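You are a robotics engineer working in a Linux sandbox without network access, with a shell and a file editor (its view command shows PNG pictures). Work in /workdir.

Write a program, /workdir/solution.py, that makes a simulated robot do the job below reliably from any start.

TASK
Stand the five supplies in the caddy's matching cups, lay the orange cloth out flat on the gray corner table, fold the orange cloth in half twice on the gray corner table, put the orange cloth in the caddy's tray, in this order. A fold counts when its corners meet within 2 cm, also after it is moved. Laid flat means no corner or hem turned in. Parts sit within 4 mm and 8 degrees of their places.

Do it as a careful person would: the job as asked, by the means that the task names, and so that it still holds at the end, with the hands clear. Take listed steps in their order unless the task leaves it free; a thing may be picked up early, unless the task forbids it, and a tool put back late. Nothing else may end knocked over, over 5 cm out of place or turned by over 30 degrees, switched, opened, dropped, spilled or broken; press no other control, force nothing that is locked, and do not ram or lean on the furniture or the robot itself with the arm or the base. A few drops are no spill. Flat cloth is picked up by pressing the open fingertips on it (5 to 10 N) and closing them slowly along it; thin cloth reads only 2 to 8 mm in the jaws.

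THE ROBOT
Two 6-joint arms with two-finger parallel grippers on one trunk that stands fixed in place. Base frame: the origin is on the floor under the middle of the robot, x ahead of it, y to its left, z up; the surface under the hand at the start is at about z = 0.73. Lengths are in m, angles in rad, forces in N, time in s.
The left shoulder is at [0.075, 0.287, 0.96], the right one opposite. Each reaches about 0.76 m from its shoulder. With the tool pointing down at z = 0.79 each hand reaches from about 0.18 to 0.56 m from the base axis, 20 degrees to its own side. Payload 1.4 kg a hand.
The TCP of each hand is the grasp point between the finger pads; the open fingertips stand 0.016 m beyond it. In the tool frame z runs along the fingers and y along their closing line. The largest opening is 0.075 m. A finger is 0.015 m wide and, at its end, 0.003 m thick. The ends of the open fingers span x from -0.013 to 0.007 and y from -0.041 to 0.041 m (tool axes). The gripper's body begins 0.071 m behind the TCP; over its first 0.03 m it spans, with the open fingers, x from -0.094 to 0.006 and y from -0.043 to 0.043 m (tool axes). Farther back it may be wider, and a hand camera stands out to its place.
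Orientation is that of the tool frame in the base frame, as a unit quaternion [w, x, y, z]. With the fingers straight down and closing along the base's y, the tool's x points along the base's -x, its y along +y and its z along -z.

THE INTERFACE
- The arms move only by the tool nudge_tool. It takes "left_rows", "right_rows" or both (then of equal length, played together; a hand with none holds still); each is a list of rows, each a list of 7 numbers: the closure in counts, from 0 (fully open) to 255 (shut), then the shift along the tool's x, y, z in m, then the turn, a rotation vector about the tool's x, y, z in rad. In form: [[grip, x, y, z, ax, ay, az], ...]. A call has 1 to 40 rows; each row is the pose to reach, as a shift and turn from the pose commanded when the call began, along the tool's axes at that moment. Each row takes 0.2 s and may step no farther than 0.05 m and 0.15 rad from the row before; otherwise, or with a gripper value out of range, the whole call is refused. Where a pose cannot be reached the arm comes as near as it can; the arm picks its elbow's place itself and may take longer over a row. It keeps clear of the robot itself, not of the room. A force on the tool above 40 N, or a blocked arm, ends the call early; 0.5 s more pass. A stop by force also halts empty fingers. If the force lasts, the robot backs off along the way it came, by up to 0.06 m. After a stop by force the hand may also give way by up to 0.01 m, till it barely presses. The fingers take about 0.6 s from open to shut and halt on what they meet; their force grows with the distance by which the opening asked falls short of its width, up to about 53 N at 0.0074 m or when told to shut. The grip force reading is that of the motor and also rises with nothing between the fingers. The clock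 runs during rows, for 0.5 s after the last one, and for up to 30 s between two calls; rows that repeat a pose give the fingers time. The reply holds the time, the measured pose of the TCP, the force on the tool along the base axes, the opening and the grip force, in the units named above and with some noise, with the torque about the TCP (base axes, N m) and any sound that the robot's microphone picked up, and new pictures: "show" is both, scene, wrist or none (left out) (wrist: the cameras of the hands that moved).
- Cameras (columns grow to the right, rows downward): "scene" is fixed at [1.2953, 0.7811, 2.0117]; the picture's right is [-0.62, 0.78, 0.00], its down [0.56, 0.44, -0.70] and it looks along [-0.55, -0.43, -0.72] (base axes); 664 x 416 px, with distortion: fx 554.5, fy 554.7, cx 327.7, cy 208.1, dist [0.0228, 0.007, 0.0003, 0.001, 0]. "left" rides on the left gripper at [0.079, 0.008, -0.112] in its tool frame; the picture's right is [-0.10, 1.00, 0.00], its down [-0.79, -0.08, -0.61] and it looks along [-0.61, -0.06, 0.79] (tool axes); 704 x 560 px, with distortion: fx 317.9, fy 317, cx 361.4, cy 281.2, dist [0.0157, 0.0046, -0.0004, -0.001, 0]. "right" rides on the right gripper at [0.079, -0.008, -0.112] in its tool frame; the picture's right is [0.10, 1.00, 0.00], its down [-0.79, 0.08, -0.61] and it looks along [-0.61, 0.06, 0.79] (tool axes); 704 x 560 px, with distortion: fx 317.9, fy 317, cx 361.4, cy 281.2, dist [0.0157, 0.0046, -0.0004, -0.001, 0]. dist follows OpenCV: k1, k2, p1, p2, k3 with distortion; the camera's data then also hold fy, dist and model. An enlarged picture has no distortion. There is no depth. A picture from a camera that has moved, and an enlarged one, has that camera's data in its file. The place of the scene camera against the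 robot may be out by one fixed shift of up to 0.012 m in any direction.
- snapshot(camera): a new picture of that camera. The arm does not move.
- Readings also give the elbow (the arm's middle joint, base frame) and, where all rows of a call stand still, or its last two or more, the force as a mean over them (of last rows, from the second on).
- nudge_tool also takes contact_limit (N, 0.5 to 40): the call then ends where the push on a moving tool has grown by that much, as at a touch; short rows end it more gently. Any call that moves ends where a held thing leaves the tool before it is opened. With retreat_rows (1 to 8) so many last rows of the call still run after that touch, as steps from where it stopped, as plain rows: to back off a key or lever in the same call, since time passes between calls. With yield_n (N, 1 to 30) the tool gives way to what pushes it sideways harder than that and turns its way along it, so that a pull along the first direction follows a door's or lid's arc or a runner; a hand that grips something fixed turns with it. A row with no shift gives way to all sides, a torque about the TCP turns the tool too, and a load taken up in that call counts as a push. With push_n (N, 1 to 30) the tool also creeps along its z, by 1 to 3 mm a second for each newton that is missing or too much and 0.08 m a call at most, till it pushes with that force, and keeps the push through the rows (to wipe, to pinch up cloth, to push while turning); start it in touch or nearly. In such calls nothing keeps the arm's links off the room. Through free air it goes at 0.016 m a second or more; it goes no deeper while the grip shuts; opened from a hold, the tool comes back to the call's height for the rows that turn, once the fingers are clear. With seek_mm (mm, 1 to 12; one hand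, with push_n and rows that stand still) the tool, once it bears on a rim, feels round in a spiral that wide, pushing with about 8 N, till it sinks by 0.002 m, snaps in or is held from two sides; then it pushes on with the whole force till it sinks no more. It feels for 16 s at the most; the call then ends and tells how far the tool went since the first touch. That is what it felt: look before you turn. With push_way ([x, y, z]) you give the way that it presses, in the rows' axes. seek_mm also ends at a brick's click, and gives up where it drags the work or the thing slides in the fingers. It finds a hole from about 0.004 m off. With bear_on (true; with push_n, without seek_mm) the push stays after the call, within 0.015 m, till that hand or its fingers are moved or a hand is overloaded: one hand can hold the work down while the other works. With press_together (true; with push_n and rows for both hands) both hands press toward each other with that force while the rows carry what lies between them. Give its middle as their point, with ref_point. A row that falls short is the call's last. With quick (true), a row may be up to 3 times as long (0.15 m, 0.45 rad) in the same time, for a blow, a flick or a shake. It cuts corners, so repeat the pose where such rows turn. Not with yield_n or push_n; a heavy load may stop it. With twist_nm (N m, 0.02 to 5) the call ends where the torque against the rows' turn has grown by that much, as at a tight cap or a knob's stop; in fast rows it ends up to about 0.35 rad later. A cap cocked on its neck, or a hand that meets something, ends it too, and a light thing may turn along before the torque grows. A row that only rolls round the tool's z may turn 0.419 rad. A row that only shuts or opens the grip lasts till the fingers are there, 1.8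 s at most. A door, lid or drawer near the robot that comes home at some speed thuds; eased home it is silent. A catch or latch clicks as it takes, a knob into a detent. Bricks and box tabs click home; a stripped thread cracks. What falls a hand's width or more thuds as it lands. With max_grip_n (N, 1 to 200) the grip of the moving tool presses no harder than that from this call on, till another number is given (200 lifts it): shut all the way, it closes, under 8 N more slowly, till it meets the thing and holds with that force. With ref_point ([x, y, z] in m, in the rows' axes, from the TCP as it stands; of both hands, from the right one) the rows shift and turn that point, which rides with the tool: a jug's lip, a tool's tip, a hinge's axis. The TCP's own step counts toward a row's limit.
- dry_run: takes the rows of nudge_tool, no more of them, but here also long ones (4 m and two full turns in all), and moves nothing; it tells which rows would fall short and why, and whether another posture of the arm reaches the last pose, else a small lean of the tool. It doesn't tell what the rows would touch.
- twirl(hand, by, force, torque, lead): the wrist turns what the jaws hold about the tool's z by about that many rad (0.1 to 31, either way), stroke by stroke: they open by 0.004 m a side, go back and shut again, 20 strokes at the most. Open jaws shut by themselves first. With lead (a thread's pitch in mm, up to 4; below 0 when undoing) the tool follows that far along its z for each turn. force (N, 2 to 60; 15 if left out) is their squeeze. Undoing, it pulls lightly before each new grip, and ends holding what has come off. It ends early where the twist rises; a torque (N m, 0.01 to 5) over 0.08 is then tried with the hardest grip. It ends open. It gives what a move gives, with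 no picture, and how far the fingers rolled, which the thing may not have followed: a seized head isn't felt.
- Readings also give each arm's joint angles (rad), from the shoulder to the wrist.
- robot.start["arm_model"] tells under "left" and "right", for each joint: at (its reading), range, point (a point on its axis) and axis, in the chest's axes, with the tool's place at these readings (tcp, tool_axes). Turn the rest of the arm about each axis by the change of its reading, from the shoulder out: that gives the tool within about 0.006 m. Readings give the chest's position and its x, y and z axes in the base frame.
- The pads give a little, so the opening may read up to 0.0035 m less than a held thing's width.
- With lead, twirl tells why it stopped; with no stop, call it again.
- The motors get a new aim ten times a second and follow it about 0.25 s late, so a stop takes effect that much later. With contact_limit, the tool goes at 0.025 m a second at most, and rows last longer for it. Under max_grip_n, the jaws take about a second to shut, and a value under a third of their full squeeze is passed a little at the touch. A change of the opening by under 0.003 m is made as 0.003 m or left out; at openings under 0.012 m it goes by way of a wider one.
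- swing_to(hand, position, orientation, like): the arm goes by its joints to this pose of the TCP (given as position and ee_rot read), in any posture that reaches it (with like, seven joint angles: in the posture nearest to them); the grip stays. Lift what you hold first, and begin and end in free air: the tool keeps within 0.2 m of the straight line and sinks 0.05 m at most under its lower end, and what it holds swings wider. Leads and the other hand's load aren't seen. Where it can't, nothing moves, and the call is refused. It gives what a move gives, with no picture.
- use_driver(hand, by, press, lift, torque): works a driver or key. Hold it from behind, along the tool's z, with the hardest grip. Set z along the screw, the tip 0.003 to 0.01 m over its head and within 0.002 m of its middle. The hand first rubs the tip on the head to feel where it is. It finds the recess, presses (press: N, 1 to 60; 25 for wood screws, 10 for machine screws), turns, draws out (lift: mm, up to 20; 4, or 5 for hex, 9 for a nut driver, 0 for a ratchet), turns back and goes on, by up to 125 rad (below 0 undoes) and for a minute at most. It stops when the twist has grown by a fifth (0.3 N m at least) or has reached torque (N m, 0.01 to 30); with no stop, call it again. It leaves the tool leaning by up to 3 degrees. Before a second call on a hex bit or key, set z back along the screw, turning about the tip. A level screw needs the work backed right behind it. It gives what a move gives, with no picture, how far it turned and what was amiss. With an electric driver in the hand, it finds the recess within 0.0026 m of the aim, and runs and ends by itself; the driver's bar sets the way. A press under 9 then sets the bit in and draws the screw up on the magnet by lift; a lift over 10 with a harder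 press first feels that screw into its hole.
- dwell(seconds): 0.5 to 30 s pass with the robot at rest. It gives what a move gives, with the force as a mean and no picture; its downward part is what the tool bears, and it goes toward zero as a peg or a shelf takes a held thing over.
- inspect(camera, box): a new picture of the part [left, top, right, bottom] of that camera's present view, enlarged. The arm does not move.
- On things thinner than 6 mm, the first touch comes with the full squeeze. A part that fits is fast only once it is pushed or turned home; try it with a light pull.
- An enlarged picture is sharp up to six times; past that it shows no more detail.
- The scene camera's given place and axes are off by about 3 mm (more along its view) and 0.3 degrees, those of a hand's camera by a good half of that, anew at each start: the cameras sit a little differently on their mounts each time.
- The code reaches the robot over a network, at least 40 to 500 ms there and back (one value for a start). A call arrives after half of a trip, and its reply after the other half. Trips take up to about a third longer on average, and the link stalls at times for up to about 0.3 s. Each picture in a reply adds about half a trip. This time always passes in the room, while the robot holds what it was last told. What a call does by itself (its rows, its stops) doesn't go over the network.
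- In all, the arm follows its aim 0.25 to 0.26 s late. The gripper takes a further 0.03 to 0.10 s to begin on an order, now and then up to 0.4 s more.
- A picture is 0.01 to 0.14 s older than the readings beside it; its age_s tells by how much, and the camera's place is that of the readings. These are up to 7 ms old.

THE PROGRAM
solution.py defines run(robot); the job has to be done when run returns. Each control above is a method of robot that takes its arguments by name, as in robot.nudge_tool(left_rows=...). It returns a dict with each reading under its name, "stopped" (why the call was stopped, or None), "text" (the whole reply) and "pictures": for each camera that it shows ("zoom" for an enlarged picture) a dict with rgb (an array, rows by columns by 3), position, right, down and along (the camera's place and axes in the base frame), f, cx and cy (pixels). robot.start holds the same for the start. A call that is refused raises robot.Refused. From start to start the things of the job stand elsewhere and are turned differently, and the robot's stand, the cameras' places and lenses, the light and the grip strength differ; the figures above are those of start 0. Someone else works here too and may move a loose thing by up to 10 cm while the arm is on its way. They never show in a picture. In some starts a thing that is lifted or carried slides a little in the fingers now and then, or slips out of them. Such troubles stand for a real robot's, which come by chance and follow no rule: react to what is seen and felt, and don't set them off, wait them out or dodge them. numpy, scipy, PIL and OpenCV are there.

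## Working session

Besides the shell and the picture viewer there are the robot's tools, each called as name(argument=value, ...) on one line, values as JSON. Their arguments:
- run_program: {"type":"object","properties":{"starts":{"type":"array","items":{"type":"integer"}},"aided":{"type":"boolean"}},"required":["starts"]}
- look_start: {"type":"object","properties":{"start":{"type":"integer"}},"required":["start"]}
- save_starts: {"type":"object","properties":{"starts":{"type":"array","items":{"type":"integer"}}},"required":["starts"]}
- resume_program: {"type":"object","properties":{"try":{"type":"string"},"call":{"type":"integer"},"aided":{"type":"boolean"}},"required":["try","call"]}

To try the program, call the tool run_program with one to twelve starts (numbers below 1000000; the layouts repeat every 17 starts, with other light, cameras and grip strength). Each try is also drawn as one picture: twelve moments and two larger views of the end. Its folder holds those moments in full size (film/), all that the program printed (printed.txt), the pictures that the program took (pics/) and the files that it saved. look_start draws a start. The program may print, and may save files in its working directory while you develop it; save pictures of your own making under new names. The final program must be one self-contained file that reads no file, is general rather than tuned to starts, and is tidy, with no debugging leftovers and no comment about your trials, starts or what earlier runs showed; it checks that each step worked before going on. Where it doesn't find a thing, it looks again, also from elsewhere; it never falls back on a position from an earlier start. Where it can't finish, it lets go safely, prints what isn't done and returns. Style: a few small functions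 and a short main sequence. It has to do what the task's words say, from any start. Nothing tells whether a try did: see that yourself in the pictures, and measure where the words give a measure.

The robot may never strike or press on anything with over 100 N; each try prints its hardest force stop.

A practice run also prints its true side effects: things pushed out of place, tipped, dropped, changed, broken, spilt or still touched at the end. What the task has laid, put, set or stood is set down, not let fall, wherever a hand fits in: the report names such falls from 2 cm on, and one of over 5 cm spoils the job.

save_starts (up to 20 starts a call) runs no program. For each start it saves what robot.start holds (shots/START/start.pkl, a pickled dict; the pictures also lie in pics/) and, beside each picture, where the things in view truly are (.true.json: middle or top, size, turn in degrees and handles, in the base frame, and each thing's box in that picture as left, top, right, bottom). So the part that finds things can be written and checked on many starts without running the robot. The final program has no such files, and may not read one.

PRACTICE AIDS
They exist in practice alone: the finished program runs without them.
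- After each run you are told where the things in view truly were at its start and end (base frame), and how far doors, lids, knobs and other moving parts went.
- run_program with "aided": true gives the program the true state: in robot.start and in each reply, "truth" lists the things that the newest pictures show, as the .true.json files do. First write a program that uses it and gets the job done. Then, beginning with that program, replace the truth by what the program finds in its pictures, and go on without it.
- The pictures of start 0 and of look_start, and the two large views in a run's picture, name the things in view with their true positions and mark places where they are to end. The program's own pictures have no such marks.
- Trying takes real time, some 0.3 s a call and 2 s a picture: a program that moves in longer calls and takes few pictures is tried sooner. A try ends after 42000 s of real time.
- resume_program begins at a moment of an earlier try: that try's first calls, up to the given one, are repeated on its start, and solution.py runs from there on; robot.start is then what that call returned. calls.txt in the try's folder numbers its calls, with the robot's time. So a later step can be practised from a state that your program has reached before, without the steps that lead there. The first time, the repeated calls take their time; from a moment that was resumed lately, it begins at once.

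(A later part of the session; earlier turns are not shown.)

```bash
cd /workdir; cat dev/dbg.py dev/sup.py dev/base19.py dev/base21.py
```

```text
# ---- dev helpers
import os,pickle,time
np.set_printoptions(suppress=True,precision=3,linewidth=200)
START=int(os.getcwd().split('start')[-1]) if 'start' in os.getcwd() else 0
DBG=dict(n=0)
def tr(r,name): return next((t for t in r.get('truth',[]) if t['name']==name),None)
def zoom(rig,c,rad,name):
    robot=rig.robot
    if 's' not in DBG: DBG['s']=robot.start['pictures']['scene'] if 'scene' in robot.start.get('pictures',{}) else robot.snapshot(camera='scene')['pictures']['scene']
    p=DBG['s']; d=np.array(c)-p['position']; z=d@p['along']; u=np.array([p['f']*(d@p['right'])/z+p['cx'],p['f']*(d@p['down'])/z+p['cy']]); w=rad*p['f']/z
    H,W=p['rgb'].shape[:2]; u=np.clip(u,[w*1.3,w*.82],[W-1-w*1.3,H-1-w*.82])
    r=robot.inspect(camera='scene',box=[int(b) for b in(u[0]-w*1.3,u[1]-w*.82,u[0]+w*1.3,u[1]+w*.82)])
    DBG['n']+=1; cv2.imwrite('z%02d_%s.jpg'%(DBG['n'],name),r['pictures']['zoom']['rgb'][...,::-1]); return r
def keep(view,name):
    DBG['n']+=1; cv2.imwrite('z%02d_%s.jpg'%(DBG['n'],name),view.rgb[...,::-1])
def gaps(r):
    t=tr(r,'orange cloth')
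    if not t: return None
    C=np.array(t['own_corners']); return [int(1e3*norm(C[i]-C[j])) for i,j in((0,1),(2,3),(1,2),(0,3),(0,2),(1,3))]
_call=Rig.play
def _logged(self,tracks,opening=None,**k):
    r=_call(self,tracks,opening,**k); k.update({a.side+'_rows':t for a,t in tracks.items()}); DBG['c']=DBG.get('c',0)+1; DBG['r']=r
    opts={a:(len(b) if a.endswith('rows') else np.round(b,2).tolist() if isinstance(b,list) else b) for a,b in k.items()}
    extra={a:b for a,b in r.items() if not a.startswith(('left','right','chest','stopped in')) and a not in('t','text','truth','pictures','stopped')}
    with open('trace.txt','a') as f:
        print(DBG['c'],r['t'],opts,*[f"| {a.side[0]} {a.pose[0]} q{a.q.round(2)} w{a.width} F{r[a.side+'_wrist_force']}" for a in self.arms if a.side+'_rows' in k],[l for l in r['text'].split('\n') if not l.startswith(('left_','right_','chest','t:','truth')) and 'png' not in l and 'joints allow' not in l and l] or '',file=f)
    #with open('texts.txt','a') as f: print(DBG['c'],[l for l in r['text'].split('\n') if not l.startswith(('left_','right_','chest','t:','truth'))],'\n',file=f)
    if r['t']>DBG.get('cap',400): raise TimeUp()
    return r
class TimeUp(Exception): pass
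Rig.play=_logged
def dump(view,tag,**k):
    d={a:b for a,b in view.__dict__.items() if a not in('maps','free','whole','rgb','arm')}
    with open('views.pkl','ab') as f: pickle.dump(dict(tag=tag,t=DBG['r']['t'],view=d|dict(arm=view.arm.__dict__),jpg=cv2.imencode('.jpg',view.rgb,[cv2.IMWRITE_JPEG_QUALITY,95])[1],whole=cv2.imencode('.png',view.whole)[1],truth=DBG['r'].get('truth'),**k),f)
NAMES=dict(white='alcohol bottle',purple='glue stick',yellow='grease jar',red='needle tube',blue='oil bottle')
mm=lambda v:np.round(np.array(v)*1e3).astype(int).tolist()
m1=lambda v:np.round(np.array(v)*1e3,1).tolist()
def log(*a):
    with open('log.txt','a') as f: print('%.0f'%DBG['r']['t'],*[str(x).replace(', ',',') for x in a],file=f)
def wrap(name,show,owner=None):
    f=getattr(owner,name) if owner else globals()[name]
    def g(*a,**k):
        r=f(*a,**k); log(name,show(r,*a,**k)); return r
    setattr(owner,name,g) if owner else globals().__setitem__(name,g)
_look=Rig.look
def _l(self,arm):
    v=_look(self,arm); DBG['v']=v; DBG.setdefault('T',{}).update({t['name']:t for t in DBG['r'].get('truth') or []})
    dump(v,'look',state=self.state.copy(),cov=self.cov.copy(),done=[s.done for s in self.supplies],arms=[dict(a.__dict__) for a in self.arms]); return v
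Rig.look=_l
_allows=Rig.allows
def _a(self,paths):
    rows={arm.side+'_rows':arm.rows(arm.readings_for(poses)) for arm,poses in paths.items()}
    try: t=self.robot.dry_run(**rows)['text']
    except self.robot.Refused as e: t='fall short refused '+str(e)
    if 'fall short' in t:
        with open('dry.txt','a') as f: print(DBG['r']['t'],[(a.side,len(p),p[-1][0]) for a,p in paths.items()],t[:130].replace('\n',' '),file=f)
    return 'fall short' not in t
Rig.allows=_a

def _reg(r,rig,s,held0,**k):
    held,c=r; place=in_room(twisted(rig.right.pose,c),held); t=DBG['T'].get(s.name); k=DBG['T'].get('green caddy'); o=''
    if t and k:
        C=(level(k['centre'],TABLE),turn(np.radians(k['yaw'])*UP)); o=f"err{mm(place[:3]-s.in_cup(rig.caddy)[:3]-(t['centre']-s.in_cup(C)[:3]))} tilt {np.degrees(np.arccos(place[5])):.0f}/{t['tilt']}"
    return f"{s.colour} held{mm(held[:3])} {np.degrees(np.arctan2(-held[3],-held[5])):.0f} corr{mm(c[:3])} off{mm(place[:3]-s.half*place[3:]-s.in_cup(rig.caddy)[:3]+s.half*UP)} m{DBG['m']} {o}"
_fit=Supply.fit
def _f(self,*a): r=_fit(self,*a); DBG['m']=r[1].round(1).tolist(); return r
Supply.fit=_f
_steer=Landing.steer
def _s(self,*shifts): _steer(self,*shifts); DBG.setdefault('st',[]).append(('W' if len(shifts[0])==2 else '')+','.join(map(str,mm(self.off)))+'/%.0f'%self.arm.push)
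Landing.steer=_s
wrap('aim',lambda r,l,h:(len(DBG.get('st',[])),DBG.pop('st',[0])[-1:]),Landing); wrap('enter',lambda r,l:(bool(r),' '.join(DBG.pop('st',[]))),Landing); wrap('rest',lambda r,l:' '.join(DBG.pop('st',[])),Landing)
wrap('regard',_reg); wrap('take',lambda r,rig,s,g,o:(s.colour,r is not None and mm(r[:3]),rig.right.width)); wrap('put',lambda r,rig,s,h,g,*a:(s.colour,g,bool(s.done)))
wrap('survey',lambda r,rig,*a:[(s.colour,s.place is not None and int(s.place[5]>.9)) for s in rig.supplies if not s.done]); wrap('check_cups',lambda r,rig:[bool(s.done) for s in rig.supplies])
def begin(robot):
    rig=Rig(robot); rig.set_fingers(rig.arms,0); park(rig,*rig.arms)
    for arm in rig.arms: calibrate(rig,arm); park(rig,arm)
    return rig
def run_supplies(robot):
    rig=begin(robot)
    try: stand_supplies(rig)
    except Failed as e: print(e)
    park(rig,rig.right)
def show_cloth(rig,cloth,name): log(name,'sides',mm(cloth.sides),'mid',mm(cloth.middle[:2]),'yaw %.0f'%np.degrees(cloth.yaw))
_mv=Hold.move
def _m(self,stops,**k):
    st=_mv(self,stops,**k)
    if st: log('MOVE',st[:70])
    return st
Hold.move=_m
def place_cloth(rig,cloth,goal,yaw,within,name):
    for _ in range(2):
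        if norm((cloth.middle-goal)[:2])<within and abs(cloth.yaw-yaw)<.17: break
        slide(rig,cloth,goal,yaw); cloth=see_cloth(rig,goal)
    return cloth
def corners(rig,name,c,rad=.15):
    t=tr(zoom(rig,c,rad,name),'orange cloth'); DBG['C']=np.array(t['own_corners']) if t else DBG['C']; DBG['top']=t and mm(t['top_z']-TABLE); return DBG['C']
def pairs(rig,name,c):
    C=corners(rig,name,c,.17); log(name,[mm((C[i]-C[j])[:2]) for i,j in((1,2),(0,3))],'top',DBG['top']); return C
def show(rig,name,c,R=np.eye(3)):
    C=corners(rig,name,c,.11); m=C.mean(0); m[2]=TABLE; log(name,'=%d'%(1e3*max(norm(a-b) for a in C for b in C)),[mm((C[i]-m)@R) for i in(0,3,1,2)],'top',DBG['top']); return C
D=np.radians; YY=np.array([0,1.,0])
class Grip(Hold):
    stretch=0
    def carrying(s,middle,heading,height):
        half=(s.span/2+s.stretch)*way(heading); return s.poses((middle-half,middle+half),heading,height,1.2)
    def pinch(s,opening,force,turns=((0,1),)):
        rig=s.rig; above=lambda h,I=(0,1):{s.arms[i]:tip_at(s.spots[i],s.axes[i],h) for i in I}; go=lambda hs,I,**k:rig.move({s.arms[i]:[above(h)[s.arms[i]] for h in hs] for i in I},**k)
        for I in turns:
            arms=[s.arms[i] for i in I]
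            for i in I: s.arms[i].opening=opening[i]
            go((.035,.016),I,step=.02); rig.settle(above(.012,I),.0025,4)
            if len(I)==1: rig.look(arms[0])
            note=[go((0,),I,step=.004) or '']
            for _ in range(4):
                rig.press(arms,force); note.append([round(a.push) for a in arms])
                if not _: note.append([mm(fingertip(s.arms[i].pose)-level(s.spots[i],TABLE)) for i in I])
                r=rig.set_fingers(arms,0,1,max_grip_n=25); note.append(m1([a.width for a in arms]))
                if not r['stopped']: rig.press(arms,-force); break
                note.append('STOP')
                for a in arms: a.opening=max(a.width-.004,0)
            rig.set_fingers(arms,0,2,max_grip_n=200); log(' pinch',*note,m1([a.width for a in arms]))
        s.spots=[fingertip(a.pose) for a in s.arms]; s.span=norm((s.spots[0]-s.spots[-1])[:2]); s.room=Room(rig,.025); go((.03,),(0,1),step=.012)
    def pitched(s,middle,height,angles,heading=np.pi/2):
        half=(s.span/2+s.stretch)*way(heading); s.got=[]; out=[]
        for arm,point,axes,angle in zip(s.arms,(middle-half,middle+half),s.axes,angles):
            for less in np.arange(1,-.01,-.05):
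                pose=tip_at(point,arm.leaned(tip_at(point,turn(less*angle*YY)@axes,height))[1],height); x,_,z=pose[0]+pose[1]@CAMERA
                if arm.reaches(pose,.08) and s.room.gap(pose)>.004 and (x>.205 or z>.89): break
            else: log('no pose',arm.side,mm(point),mm(height)); raise Failed('pitched')
            out.append(pose); s.got.append(round(np.degrees(turn_of(pose[1]@axes.T)[1])))
        return out
    def lay(s,end,heading,onward,run_up,floor,length,roll=0):
        rig=s.rig; middle,start,hang=np.mean(s.spots,0),end-(length+run_up)*onward,length+.033+8*floor
        at=(lambda p,H,h,t:s.pitched(p,h,[t*roll]*2,H)) if roll else (lambda p,H,h,t:s.carrying(p,H,h))
        stops=[s.carrying(middle,s.heading,h) for h in(hang/2,hang)]+[s.carrying(middle+t*(start-middle),s.heading+t*(heading-s.heading),hang) for t in(.25,.5,.75,1,1)]
        down=[at(end-t*length*onward,heading,floor+.012+t*(length-.024),r) for t,r in((1,0),(.57,.2),(.14,.8),(0,1))]
        s.move(stops,step=.025); s.onward=onward
        s.move(down,step=.015); rig.settle(dict(zip(s.arms,at(end,heading,floor+(.009 if roll else .005),1))),.004,1); s.ends=[fingertip(a.pose) for a in s.arms]
    def let_go(s,opening,slip):
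        rig=s.rig; now=[a.pose for a in s.arms]; rig.set_fingers(s.arms,opening,3)
        if slip: s.move([[a.leaned((p+slip*s.onward+.002*UP,ax)) for a,(p,ax) in zip(s.arms,now)]],step=.005)
        rig.set_fingers(s.arms,.028,2); s.move([[a.leaned((a.pose[0]-.03*a.pose[1][:,2]+up*UP,a.pose[1])) for a in s.arms] for up in(.003,.06)],step=.015); park(rig,*s.arms)
def drape(rig,cloth,inset,end,roll,slip):
    C=cloth.corners; ahead=unit(C[1]-C[0]+C[2]-C[3]); v=np.cross(UP,ahead); a=(C[0]+C[1])/2; b=(C[2]+C[3])/2
    h=Grip(rig,(rig.right,rig.left),[a+.012*v,b-inset*v],heading_of(v)); h.stretch=-.0005; h.approach()
    for i,arm in enumerate(h.arms):
        view=rig.look(arm); pair,out=((C[3],C[2]),v) if i else((C[0],C[1]),-v); e=[corner_in(view,c,unit(out+k*ahead)) for c,k in zip(pair,(-1,1))]
        if e[0] is not None and e[1] is not None: h.spots[i]=(e[0]+e[1])/2-(.012,inset)[i]*out
        h.spots[i]=h.spots[i]-.001*ahead
    T0=corners(rig,'flat',cloth.middle,.2); h.pinch((.04,.04),8); [rig.look(a) for a in h.arms]; T=corners(rig,'drawn',cloth.middle,.2); log(' drawn',mm((T-T0)[[1,2,0,3]]@ahead))
    h.lay(end,np.pi/2,way(0),.04,0,.147,roll); log(' rolled',h.got); h.let_go(*slip); pairs(rig,'fold1',end-[.07,0,0]); return h
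def turned(rig,cloth,goal,spin):
    slide(rig,cloth,goal,spin); return see_cloth(rig,goal)
def to_strip(rig,x,inset,roll,slip):
    for s in rig.supplies: s.done=True
    cloth=see_cloth(rig,[.5,.33]); y0=np.clip(caddy_left(rig)+.085,.09,.155)
    cloth=place_cloth(rig,cloth,np.array([.41,y0+.14,TABLE]),0,.035,'slid'); park(rig,rig.left)
    drape(rig,cloth,inset,np.array([.41,y0+.135,TABLE]),roll,slip)
    cloth=see_cloth(rig,[.35,y0+.135]); show_cloth(rig,cloth,'one'); goal=np.array([x,y0+.077,TABLE]); cloth=turned(rig,cloth,goal,-np.pi/2)
    if cloth.sides[0]<.2: raise Failed('not turned')
    cloth=place_cloth(rig,cloth,goal,0,.025,'slid'); park(rig,rig.left); return cloth,y0
def from_above(rig,arm,point,heading):
    visit(rig,arm,(look_at(point,heading,tilt,.27,.25) for tilt in(.05,.2,.35,.5,.65))); return rig.look(arm)
def mv(rig,paths,**k):
    st=rig.move(paths,**k)
    if st: log('MOVE',st[:90])
def ends(rig,cloth,depth,loop):
    C=cloth.corners; ex=unit(C[1]-C[0]+C[2]-C[3]); ey=np.cross(UP,ex); T=corners(rig,'before',C[3],.1); rig.left.opening=0
    e=corner_in(from_above(rig,rig.left,C[3],heading_of(ex)-D(45)),C[3],-unit(ex-ey)); note=[e is not None and mm((e-C[3])[:2])]; e=C[3] if e is None else e
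    note+=[[mm((t-e)[:2]) for t in T[[0,3,1,2]] if norm(t-e)<.08],'width',mm((e-C[0])@ey)]; f=C[0]+ey*np.clip((e-C[0])@ey-.152,-.004,.012)
    rig.move({rig.left:[rig.left.leaned(tip_at(e+[0,.07,0],hand_axes(heading_of(ex)-D(55),.7),.16))]})
    h=Grip(rig,(rig.right,rig.left),[f+loop*(ex+ey),e+depth*(ex-ey)],heading_of(ey)); h.styles=[(D(55)-np.pi/2,.75),(-D(45)-np.pi/2,.75)]; h.stretch=-.0015; h.approach()
    log(' seen',*note); h.pinch((.056,.055),8); h.depth=depth; return h
def flip(rig,h,short,release):
    A,B=[1,2],[0,3]; C=corners(rig,'up',h.spots[1],.12); f=fingertip(rig.left.pose); log('up',[mm(C[i]-f) for i in A],'span',mm(h.span)); [rig.look(a) for a in h.arms]
    mid=np.mean(h.spots,0); at=lambda m,z,t:h.pitched(m,z,(t*D(60),t*D(65))); X=lambda x:np.array([x,mid[1],TABLE]); h.onward=way(0)
    h.move([at(X(mid[0]),.08,.2),at(X(.28),.13,.3),at(X(.255),.15,.45),at(X(.255),.15,.45),at(X(.30),.135,.6)],step=.02)
    C=corners(rig,'apex',X(.4),.15); b=C[B].mean(0); [rig.look(a) for a in h.arms]; end=level(b,TABLE)-[h.depth+short,h.depth+h.span/2+h.stretch,0]
    h.move([at(end-[.095,0,0],.105,.85),at(end-[.045,0,0],.06,1),at(end-[.012,0,0],.025,1)],step=.015); rig.settle(dict(zip(h.arms,at(end,.016,1))),.003,3); h.move([at(end,.012,1)],step=.005)
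    C=corners(rig,'down',b,.1); log('down',h.got,'B',mm(b[:2]),'A',[mm(C[i]-b) for i in A],'B',[mm((C[i]-b)[:2]) for i in B])
    h.let_go(*release); return end-[.05,0,0]
def near_edge(cloth):
    ahead=way(cloth.yaw); aside=np.cross(UP,ahead); u,v=(cloth.points-cloth.middle)@ahead,(cloth.points-cloth.middle)@aside; bins=np.arange(-.05,.051,.01)
    slope,offset=np.polyfit(bins,[u[abs(v-b)<.003].min() for b in bins],1); near=u-offset-slope*v<.025
    return [cloth.middle+(offset+slope*e)*ahead+e*aside for e in(v[near].min(),v[near].max())]
def sense(arm): return -np.sign(arm.shoulder[1])
def jaw_axes(arm,yaw,slope,swing=.61):
    s=sense(arm); return turn(yaw*UP)@turn([0,slope,0])@turn(s*swing*UP)@np.array([[0,0,1],[-s,0,0],[0,-s,0]])
def jaw_tip(arm,opening): return np.array([.005,sense(arm)*(opening/2+.003),FINGERTIP])
def tip_of(arm): return arm.pose[0]+arm.pose[1]@jaw_tip(arm,arm.width)
def jaw_at(room,arm,point,height,yaw,slope,opening):
    for swing,more in itertools.product((.61,.52,.7,.43),[0]+sorted(np.arange(.55,1.65,.07)-slope,key=abs)):
        axes=jaw_axes(arm,yaw,slope+more,swing); pose=level(point,TABLE+height)-axes@jaw_tip(arm,opening),axes; x,_,z=(pose[0]+np.array([CAMERA,[0,0,-.15]])@axes.T).T
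        if ((x>.205)|(z>.9)).all() and room.gap(raised(pose,.003))>0 and arm.reaches(pose,.05): DBG['g'+arm.side[0]]=round(np.degrees(slope+more)); return pose
    log('no jaw pose',arm.side,mm(point[:2]),mm(height),round(np.degrees(yaw))); raise Failed('jaw')
class Clamp:
    OPEN=.05
    def __init__(s,rig,cloth,slope,depth,inset,grip,press,tag):
        s.rig,s.slope,s.depth,s.grip,s.press,s.tag=rig,slope,depth,grip,press,tag; R,L=s.arms=rig.right,rig.left; r,l=near_edge(cloth); aside=unit(l-r); s.yaw=heading_of(aside)-np.pi/2; s.ahead=way(s.yaw); s.room=Room(rig,s.OPEN)
        log(' nose',mm(r[:2]),mm(l[:2]),'len',mm(((cloth.points-r)@s.ahead).max())); s.C0=corners(rig,tag+'0',cloth.middle,.12)
        pin=stance(s.room,L,l-.04*aside+.075*s.ahead,s.yaw-np.pi/2,.6,.006); L.opening=.03
        mv(rig,{L:L.route(raised(pin,.03),TABLE+.14)},step=.045); rig.settle({L:raised(pin,.008)},.004,2); mv(rig,{L:[pin]},step=.004); rig.press([L],4)
        s.scoop(R,r+inset*aside,True); rig.press([L],-4); mv(rig,{L:[raised(L.pose,.025),raised(L.pose,.06)]},step=.02)
        s.scoop(L,l-inset*aside,False); s.room=Room(rig,.02); tips=[tip_of(a) for a in s.arms]; s.mid=np.mean(tips,0); s.span=norm((tips[1]-tips[0])[:2]); s.yaw=heading_of(tips[1]-tips[0])-np.pi/2; s.twist=heading_of(s.ahead)-s.yaw
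    def scoop(s,arm,nose,first):
        rig=s.rig; at=lambda d,h,w=s.OPEN:jaw_at(s.room,arm,nose+d*s.ahead,h,s.yaw,s.slope,w); arm.opening=s.OPEN; other=rig.left if first else rig.right
        mv(rig,{arm:arm.route(at(-.03,.04),TABLE+.16) if first else [at(-.03,.06),at(-.03,.04)]},step=.04); rig.settle({arm:at(-.02,.007)},.003,3); rig.look(arm); mv(rig,{arm:[at(-.018,0)]},step=.004)
        if s.press: opts=dict(push_n=s.press,push_way=(-UP@arm.pose[1]).tolist()); rig.play({arm:[arm.reading]*3},**opts)
        else: opts={}; rig.press([arm],2.5)
        h=tip_of(arm)[2]-TABLE; mv(rig,{arm:[at(s.depth,h)]},step=.005,**opts); t=tip_of(arm); f=round(arm.push); rig.look(arm); first and rig.look(other); C=corners(rig,s.tag+'in',nose,.07)
        if not s.press: rig.press([arm],-2.5)
        d=(t-nose)@s.ahead; rig.play({arm:arm.readings_for([at(d+k*.0006,h+.002*k,w) for k,w in enumerate((.05,.042,.034,.026,.018),1)])},.018); r=rig.set_fingers([arm],0,1,max_grip_n=s.grip); rig.set_fingers([arm],0,2)
        rig.look(arm); corners(rig,s.tag+'shut',nose,.07); log(' scoop',arm.side[0],DBG['g'+arm.side[0]],'h',mm(h),'tip',mm(t-level(nose,TABLE)),f,'moved',mm((C-s.C0).mean(0)[:2]),'w',m1(arm.width),mm(tip_of(arm)-level(nose,TABLE)),r['stopped'] and 'STOP' or '')
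    def poses(s,mid,height,yaw,slope,opening=.004):
        return [jaw_at(s.room,a,mid-sense(a)*(s.span/2-.0005)*way(yaw+np.pi/2),height,yaw+s.twist,slope,opening) for a in s.arms]
    def move(s,stops,**k): mv(s.rig,dict(zip(s.arms,map(list,zip(*stops)))),**k)
    def lay(s,nose,yaw,floor,run_up,steep,last):
        rig=s.rig; ahead=way(yaw); length=.151-s.depth; end=nose+s.depth*ahead; start=end+(length+run_up)*ahead; hang=length+.03+8*floor
        s.move([s.poses(s.mid+.03*s.ahead,hang/2,s.yaw,(s.slope+steep)/2),s.poses(s.mid+.06*s.ahead,hang,s.yaw,steep)]+[s.poses(s.mid+.06*s.ahead+t*(start-s.mid-.06*s.ahead),hang,s.yaw+t*(yaw-s.yaw),steep) for t in(.25,.5,.75,1,1)],step=.02)
        C=corners(rig,s.tag+'hang',level(start,TABLE+.08),.14); log(' hang',DBG['gr'],DBG['gl'],m1([a.width for a in s.arms]),[mm((c-tip_of(rig.left))@turn(yaw*UP)) for c in C[[0,3,1,2]]]); [rig.look(a) for a in s.arms]
        s.move([s.poses(end+t*length*ahead,floor+.012+t*(length-.024),yaw,last+t*(steep-last)) for t in(1,.57,.14,0)],step=.015); rig.settle(dict(zip(s.arms,s.poses(end,floor+.006,yaw,last))),.004,1)
        show(rig,s.tag+'held',nose+.075*ahead,turn(yaw*UP)); s.out=-ahead; log(' laid',DBG['gr'],DBG['gl'])
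    def let_go(s,rise):
        rig=s.rig; now=[(tip_of(a),a.pose[1]) for a in s.arms]; at=lambda d,w:[(p+d*(s.out+rise*UP)-ax@jaw_tip(a,w),ax) for a,(p,ax) in zip(s.arms,now)]
        rig.play({a:a.readings_for([at(0,w)[i] for w in(.014,.024,.034)]) for i,a in enumerate(s.arms)},.034); s.move([at(.03,.034)],step=.005)
        s.move([[a.leaned((a.pose[0]+.008*s.out+up*UP,a.pose[1])) for a in s.arms] for up in(.02,.13)],step=.03); s.move([[a.leaned((level(a.pose[0],.93)+[.03,-.05*sense(a),0],hand_axes(sense(a)*.9,.4))) for a in s.arms]],step=.04); park(rig,*s.arms)
def scoop_spot(rig,y,slope):
    room=Room(rig,.05)
    for dy,x in sorted(itertools.product(np.arange(0,.17,.02),(.505,.48,.53,.455)),key=lambda o:o[0]+.5*abs(o[1]-.505)):
        goal=np.array([x,y+dy,TABLE])
        with contextlib.suppress(Failed):
            if all(norm(jaw_at(room,a,goal+turn(.1*UP)@[u,-sense(a)*v,0],0,.1+w,slope,.05)[1]-jaw_axes(a,.1+w,slope)).max()<.08 for a in rig.arms for u in(-.11,-.04) for v in(.04,.07) for w in(0,)): log('spot',mm(goal[:2]),mm(dy)); return goal
    log('no spot'); return np.array([.505,y,TABLE])
```

```bash
cd /workdir; cat dev/base22.py dev/exp22.py; cat dev/exp21.py
```

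```text
def flat_axes(yaw,slope,swing,s): return turn(yaw*UP)@turn([0,slope,0])@turn(s*swing*UP)@np.array([[0,0,1],[-s,0,0],[0,-s,0]])
def flat_tip(s,opening): return np.array([.005,s*(opening/2+.003),FINGERTIP])
def flat_at(room,arm,point,height,yaw,slope,swing,opening=.002):
    for ds,more in sorted(itertools.product((0,.1,-.1,.2,-.2,.3),np.arange(-.91,.92,.07)),key=lambda o:3*abs(o[0])+abs(o[1])):
        if not .5<slope+more<1.65: continue
        axes=flat_axes(yaw,slope+more,swing+ds,1); pose=level(point,TABLE+height)-axes@flat_tip(1,opening),axes; x,_,z=(pose[0]+np.array([CAMERA,[0,0,-.15]])@axes.T).T
        if ((x>.205)|(z>.9)).all() and room.gap(raised(pose,.003))>0 and arm.reaches(pose,.05): DBG['g'+arm.side[0]]=round(np.degrees(slope+more)),round(np.degrees(swing+ds)); return pose
    log('no flat pose',arm.side,mm(point[:2]),mm(height)); raise Failed('flat')
def drape(rig,cloth,inset,end,slope,release):
    C=cloth.corners; ahead=unit(C[1]-C[0]+C[2]-C[3]); v=np.cross(UP,ahead); a=(C[0]+C[1])/2; b=(C[2]+C[3])/2
    h=Grip(rig,(rig.right,rig.left),[a+.012*v,b-inset*v],heading_of(v)); h.stretch=-.0005; h.approach()
    for i,arm in enumerate(h.arms):
        view=rig.look(arm); pair,out=((C[3],C[2]),v) if i else((C[0],C[1]),-v); e=[corner_in(view,c,unit(out+k*ahead)) for c,k in zip(pair,(-1,1))]
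        if e[0] is not None and e[1] is not None: h.spots[i]=(e[0]+e[1])/2-(.012,inset)[i]*out
        h.spots[i]=h.spots[i]-.001*ahead
    h.pinch((.04,.04),8); [rig.look(a) for a in h.arms]
    mid=np.mean(h.spots,0); yaw=heading_of(h.spots[1]-h.spots[0])-np.pi/2; X=way(0); length=.143; hang=.178; start=end+(length+.035)*X
    swings=[np.arcsin(ax[:,2]@way(yaw+np.pi/2)) for ax in h.axes]
    at=lambda m,z,w,sl:[flat_at(h.room,a,m+k*(h.span/2-.0005)*way(w+np.pi/2),z,w,sl,sw) for a,k,sw in zip(h.arms,(-1,1),swings)]
    h.move([at(mid,.09,yaw,D(85)),at(mid,hang,yaw,D(75))]+[at(mid+t*(start-mid),hang,(1-t)*yaw,D(75-20*t)) for t in(.33,.67,1,1)],step=.025)
    T=corners(rig,'hang',level(start,TABLE+.08),.2); log(' hang',DBG['gr'],DBG['gl'],[mm(T[i]-T[j]) for i,j in((1,2),(0,3))])
    h.move([at(end+t*length*X,.01+t*(length-.024),0,slope+t*(D(55)-slope)) for t in(1,.57,.14,0)],step=.015); rig.settle(dict(zip(h.arms,at(end,.004,0,slope))),.004,1)
    T=corners(rig,'held',end+.07*X,.2); log(' held',DBG['gr'],DBG['gl'],[mm((T[i]-T[j])[:2]) for i,j in((1,2),(0,3))]); h.ends=[fingertip(a.pose)+.145*X for a in h.arms]
    w,back,rise=release; now=[(a.pose[0]+a.pose[1]@flat_tip(1,a.width),a.pose[1]) for a in h.arms]; out=lambda d,w:[(p+d*(rise*UP-X)-ax@flat_tip(1,w),ax) for p,ax in now]
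    rig.play({a:a.readings_for([out(0,w*k/3)[i] for k in(1,2,3)]) for i,a in enumerate(h.arms)},w); h.move([[a.leaned(p) for a,p in zip(h.arms,out(back,w))]],step=.005)
    h.move([[a.leaned((a.pose[0]+up*UP,turn(t*YY)@a.pose[1])) for a in h.arms] for up,t in((.02,0),(.11,.3))],step=.03); park(rig,*h.arms); pairs(rig,'fold1',end+.07*X); return h
def to_strip(rig,x,slope,release):
    for s in rig.supplies: s.done=True
    cloth=see_cloth(rig,[.5,.33]); y0=np.clip(caddy_left(rig)+.085,.09,.155)
    cloth=place_cloth(rig,cloth,np.array([.41,y0+.14,TABLE]),0,.035,'slid'); park(rig,rig.left)
    drape(rig,cloth,.021,np.array([.375,y0+.14,TABLE]),slope,release)
    cloth=see_cloth(rig,[.44,y0+.14]); show_cloth(rig,cloth,'one'); goal=np.array([x,y0+.077,TABLE])
    for _ in range(3):
        lengthwise=cloth.sides[0]>cloth.sides[1]
        if lengthwise and norm((cloth.middle-goal)[:2])<.025 and abs(cloth.yaw)<.12: break
        cloth=turned(rig,cloth,goal,0 if lengthwise else np.pi/2); show_cloth(rig,cloth,'turned')
    if cloth.sides[0]<.2: raise Failed('not turned')
    park(rig,rig.left); return cloth,y0
def extreme(view,near,direction,reach=.12):
    grid=level(near,0)+plane(TABLE+.003,.0015,(-reach,-reach),(reach,reach)); points=grid[cv2.morphologyEx(np.uint8(orange_at(view,grid)),cv2.MORPH_OPEN,np.ones((3,3)))>0]
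    return points[np.argsort(points@direction)[-3:]].mean(0)
def lying(rig,h,near,tag):
    views=[rig.look(a) for a in h.arms]; F,B=[extreme(v,near,way(k*.8)) for v,k in zip(views,(-1,1))]; yaw=heading_of(B-F)-np.pi/2
    f,b=[extreme(v,near,way(yaw+k*2.2)) for v,k in zip(views,(-1,1))]; T=corners(rig,tag,near,.15)
    log(' '+tag,'loop',mm(norm(F-f)),'hem',mm(norm(B-b)),'end',mm(norm(B-F)),'yaw %.0f %.0f'%(np.degrees(yaw),np.degrees(heading_of(B+F-b-f))),'B',mm(B[:2]),[mm((T[i]-B)[:2]) for i in np.argsort(T[:,2])[:2]],'hands',[mm(fingertip(a.pose)-level(p,TABLE)) for a,p in zip(h.arms,(f,b))])
    return F,B
def flip(rig,h,heights,lag,short,release):
    mid=np.mean(h.spots,0); half=h.span/2+h.stretch
    def at(x,z,t,y=mid[1],yaw=0,lag=0):
        out=[]
        for i,k in enumerate((-1,1)):
            dz=abs(z[1]-z[0])/2; p=np.array([x,y,TABLE])+k*np.sqrt(half**2-dz**2)*way(yaw+np.pi/2-lag/(2*half)); arm=h.arms[i]; base=turn(yaw*UP)@turn(t*D((60,65)[i])*YY)
            for less in np.arange(1,-.01,-.05):
                pose=tip_at(p,arm.leaned(tip_at(p,turn(less*yaw*UP)@turn(less*t*D((60,65)[i])*YY)@h.axes[i],z[i]))[1],z[i]); cx,_,cz=pose[0]+pose[1]@CAMERA
                if arm.reaches(pose,.08) and h.room.gap(pose)>.004 and (cx>.2 or cz>.885): break
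            else: log('no pose',arm.side,mm(p),mm(z[i])); raise Failed('pitched')
            out.append(pose); DBG['g'+arm.side[0]]=round(np.degrees(turn_of(pose[1]@h.axes[i].T)[1]))
        return out
    H=np.array(heights[0]); h.move([at(mid[0],(.07,.07),.2),at(.29,H-.012,.35,lag=lag/2),at(.255,H,.5,lag=lag),at(.255,H,.5,lag=lag),at(.305,H,.65)],step=.02)
    near=np.array([.37,mid[1],TABLE]); F,B=lying(rig,h,near,'apex')
    for H in heights[1:]: h.move([at(.31,H,.65)],step=.01); F,B=lying(rig,h,near,'apex')
    yaw=heading_of(B-F)-np.pi/2; ex=way(yaw); end=level(B,TABLE)-(h.depth+short)*ex-(h.depth+half)*np.cross(UP,ex); h.onward=ex
    to=lambda d,z,t:at((end-d*ex)[0],(z,z),t,(end-d*ex)[1],yaw)
    h.move([to(.08,.1,.85),to(.04,.065,1),to(.012,.028,1)],step=.015); rig.settle(dict(zip(h.arms,to(0,.016,1))),.003,3); h.move([to(0,.012,1)],step=.005)
    [rig.look(a) for a in h.arms]; C=corners(rig,'down',B,.1); log('down',DBG['gr'],DBG['gl'],[mm((C[i]-level(B,TABLE))@turn(yaw*UP)) for i in ORDER])
    h.let_go(*release); return end-.05*ex
ORDER=(1,2,0,3)
def show(rig,name,c,R=np.eye(3)):
    C=corners(rig,name,c,.125); m=C.mean(0); m[2]=TABLE; log(name,'=%d/%d'%tuple(1e3*max(norm((a-b)[:n]) for a in C for b in C) for n in(3,2)),[mm((C[i]-m)@R) for i in ORDER],'top',DBG['top']); return C
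class Clamp(Clamp):
    def __init__(s,rig,cloth,slope,teeth,pinned,tag):
        s.rig,s.slope,s.teeth,s.tag,s.depth=rig,slope,teeth,tag,.024; R,L=s.arms=rig.right,rig.left; r,l=near_edge(cloth); aside=unit(l-r); s.yaw=heading_of(aside)-np.pi/2; s.ahead=way(s.yaw); s.room=Room(rig,s.OPEN); inset=.022
        s.C0=corners(rig,tag+'0',cloth.middle,.12)
        if pinned:
            pin=stance(s.room,L,l-.04*aside+.085*s.ahead,s.yaw-np.pi/2,.6,.006); L.opening=.03
            mv(rig,{L:L.route(raised(pin,.03),TABLE+.14)},step=.045); rig.settle({L:raised(pin,.008)},.004,2); mv(rig,{L:[pin]},step=.004); rig.press([L],3)
            s.scoop({R:r+inset*aside},True); rig.press([L],-3); mv(rig,{L:[raised(L.pose,.025),raised(L.pose,.06)]},step=.02); s.scoop({L:l-inset*aside},False)
        else: s.scoop({R:r+inset*aside,L:l-inset*aside},True)
        s.room=Room(rig,.02); tips=[tip_of(a) for a in s.arms]; s.mid=np.mean(tips,0); s.span=norm((tips[1]-tips[0])[:2]); s.yaw=heading_of(tips[1]-tips[0])-np.pi/2; s.twist=heading_of(s.ahead)-s.yaw
    def scoop(s,noses,first):
        rig=s.rig; arms=list(noses); at=lambda a,d,h,w=s.OPEN:jaw_at(s.room,a,noses[a]+d*s.ahead,h,s.yaw,s.slope,w); go=lambda f,**k:mv(rig,{a:f(a) for a in arms},**k)
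        rel=lambda a:(tip_of(a)-level(noses[a],TABLE))@turn(s.yaw*UP); note=[]; mark=lambda:note.append([mm(rel(a)[[0,2]]) for a in arms])
        for a in arms:
            a.opening=s.OPEN; mv(rig,{a:a.route(at(a,-.03,.04),TABLE+.16) if first else [at(a,-.03,.06),at(a,-.03,.04)]},step=.04)
        rig.settle({a:at(a,-.02,.007) for a in arms},.003,3); [rig.look(a) for a in arms]; go(lambda a:[at(a,-.016,0)],step=.004); h={}; bite,*lifts=s.teeth
        for a in arms:
            opts=dict(push_n=2,push_way=(-UP@a.pose[1]).tolist()); rig.play({a:[a.reading]*3},**opts); h[a]=rel(a)[2]; mv(rig,{a:[at(a,bite,h[a])]},step=.005,**opts)
        mark(); [rig.look(a) for a in arms]; d=bite
        for lift in lifts:
            go(lambda a:[at(a,d,h[a]+lift)],step=.005); rig.settle({a:at(a,d,h[a]+lift) for a in arms},.003,1); mark(); [rig.look(a) for a in arms]
            d+=(lift-.002)/np.tan(s.slope); go(lambda a:[at(a,d,h[a]+.002)],step=.007); mark()
        [rig.look(a) for a in arms]; C=corners(rig,s.tag+'in',np.mean(list(noses.values()),0)+.03*s.ahead,.1)
        rig.play({a:a.readings_for([at(a,d,h[a]+.002+.004*k,w) for k,w in enumerate((.05,.045,.037,.028,.018),1)]) for a in arms},.018); r=rig.set_fingers(arms,0,1,max_grip_n=25); rig.set_fingers(arms,0,2,max_grip_n=200)
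        mark(); [rig.look(a) for a in arms]; log(' scoop',[a.side[0] for a in arms],[DBG['g'+a.side[0]] for a in arms],*note,'moved',mm((C-s.C0).mean(0)[:2]),'w',m1([a.width for a in arms]),r['stopped'] and 'STOP' or '')
def run_cloth(robot,k):
    rig=begin(robot); slope1,rel1=((40,(.024,.025,.3)),(40,(.014,.03,.5)),(55,(.024,.025,.3)))[k%3]
    heights=([(.11,.125)],[(.12,.13)],[(.13,.135)],[(.1,.11),(.125,.135)])[k%4]; lag=(0,.025)[k//4%2]; release=((.018,.02),(.022,0),(.013,.03))[k//4]
    teeth=((.008,.016),(.008,.011,.011))[k%2]; pinned=k%6<4 and k!=9; slope=37
    log('lay',slope1,mm(rel1),'| H',mm(heights),'lag',mm(lag),mm(release),'| teeth',mm(teeth),'pin',pinned)
    cloth,y0=to_strip(rig,.485,D(slope1),rel1); h=ends(rig,cloth,.014,.013); c=flip(rig,h,heights,lag,0,release); show(rig,'fold2',c)
    cloth=see_cloth(rig,c); show_cloth(rig,cloth,'packet'); goal=scoop_spot(rig,y0+.085,D(slope)); o,a=rig.caddy
    cloth=place_cloth(rig,cloth,goal,.1,.03,''); c=Clamp(rig,cloth,D(slope),teeth,pinned,'a')
    n=np.array([.385,goal[1]-.007,TABLE]); c.lay(n,.1,0,.03,D(55),D(slope+3)); c.let_go(.25); show(rig,'relaid',n+[.075,0,0]); show_cloth(rig,see_cloth(rig,goal),'packet')
def run(robot):
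    DBG['cap']=400
    try: run_cloth(robot,START//17)
    except (TimeUp,Failed) as e: print('ended',repr(e))
def run_cloth(robot,k):
    rig=begin(robot); depth,loop=((.011,.012),(.014,.014))[k%2]; short,release=((0,(.013,.035)),(0,(.018,.025)),(-.004,(.022,.02)))[k%3]
    slope,deep=((35,.024),(42,.024),(35,.03))[k//4]; grip=(200,15)[k//2%2]; press=(2,0)[k//3%2]; steep=(70,45)[k//6]
    log('depth',mm(depth),'short',mm(short),mm(release),'| slope',slope,'deep',mm(deep),'grip',grip,'press',press,'steep',steep)
    cloth,y0=to_strip(rig,.485,.021,.65,(.016,.02)); h=ends(rig,cloth,depth,loop); c=flip(rig,h,short,release); show(rig,'fold2',c)
    cloth=see_cloth(rig,c); show_cloth(rig,cloth,'packet'); goal=scoop_spot(rig,y0+.085,D(slope)); o,a=rig.caddy
    for tag in 'ab':
        cloth=place_cloth(rig,cloth,goal,.1,.03,''); c=Clamp(rig,cloth,D(slope),deep,.02,grip,press,tag)
        if tag=='a': n=np.array([.385,goal[1]-.007,TABLE]); c.lay(n,.1,0,.03,D(steep),D(slope+5)); c.let_go(.15); show(rig,'relaid',n+[.075,0,0]); cloth=see_cloth(rig,goal)
        else: w=heading_of(a[:,1]); w=min(w,max(.03,w-.2)); c.lay(o+a@[0,-.035,0]-.07*way(w),w,FLOOR,.015,D(steep),D(58)); c.let_go(.6); show(rig,'tray',o+a@[0,-.035,0])
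def run(robot):
    DBG['cap']=480
    try: run_cloth(robot,START//17)
    except (TimeUp,Failed) as e: print('ended',repr(e))
```

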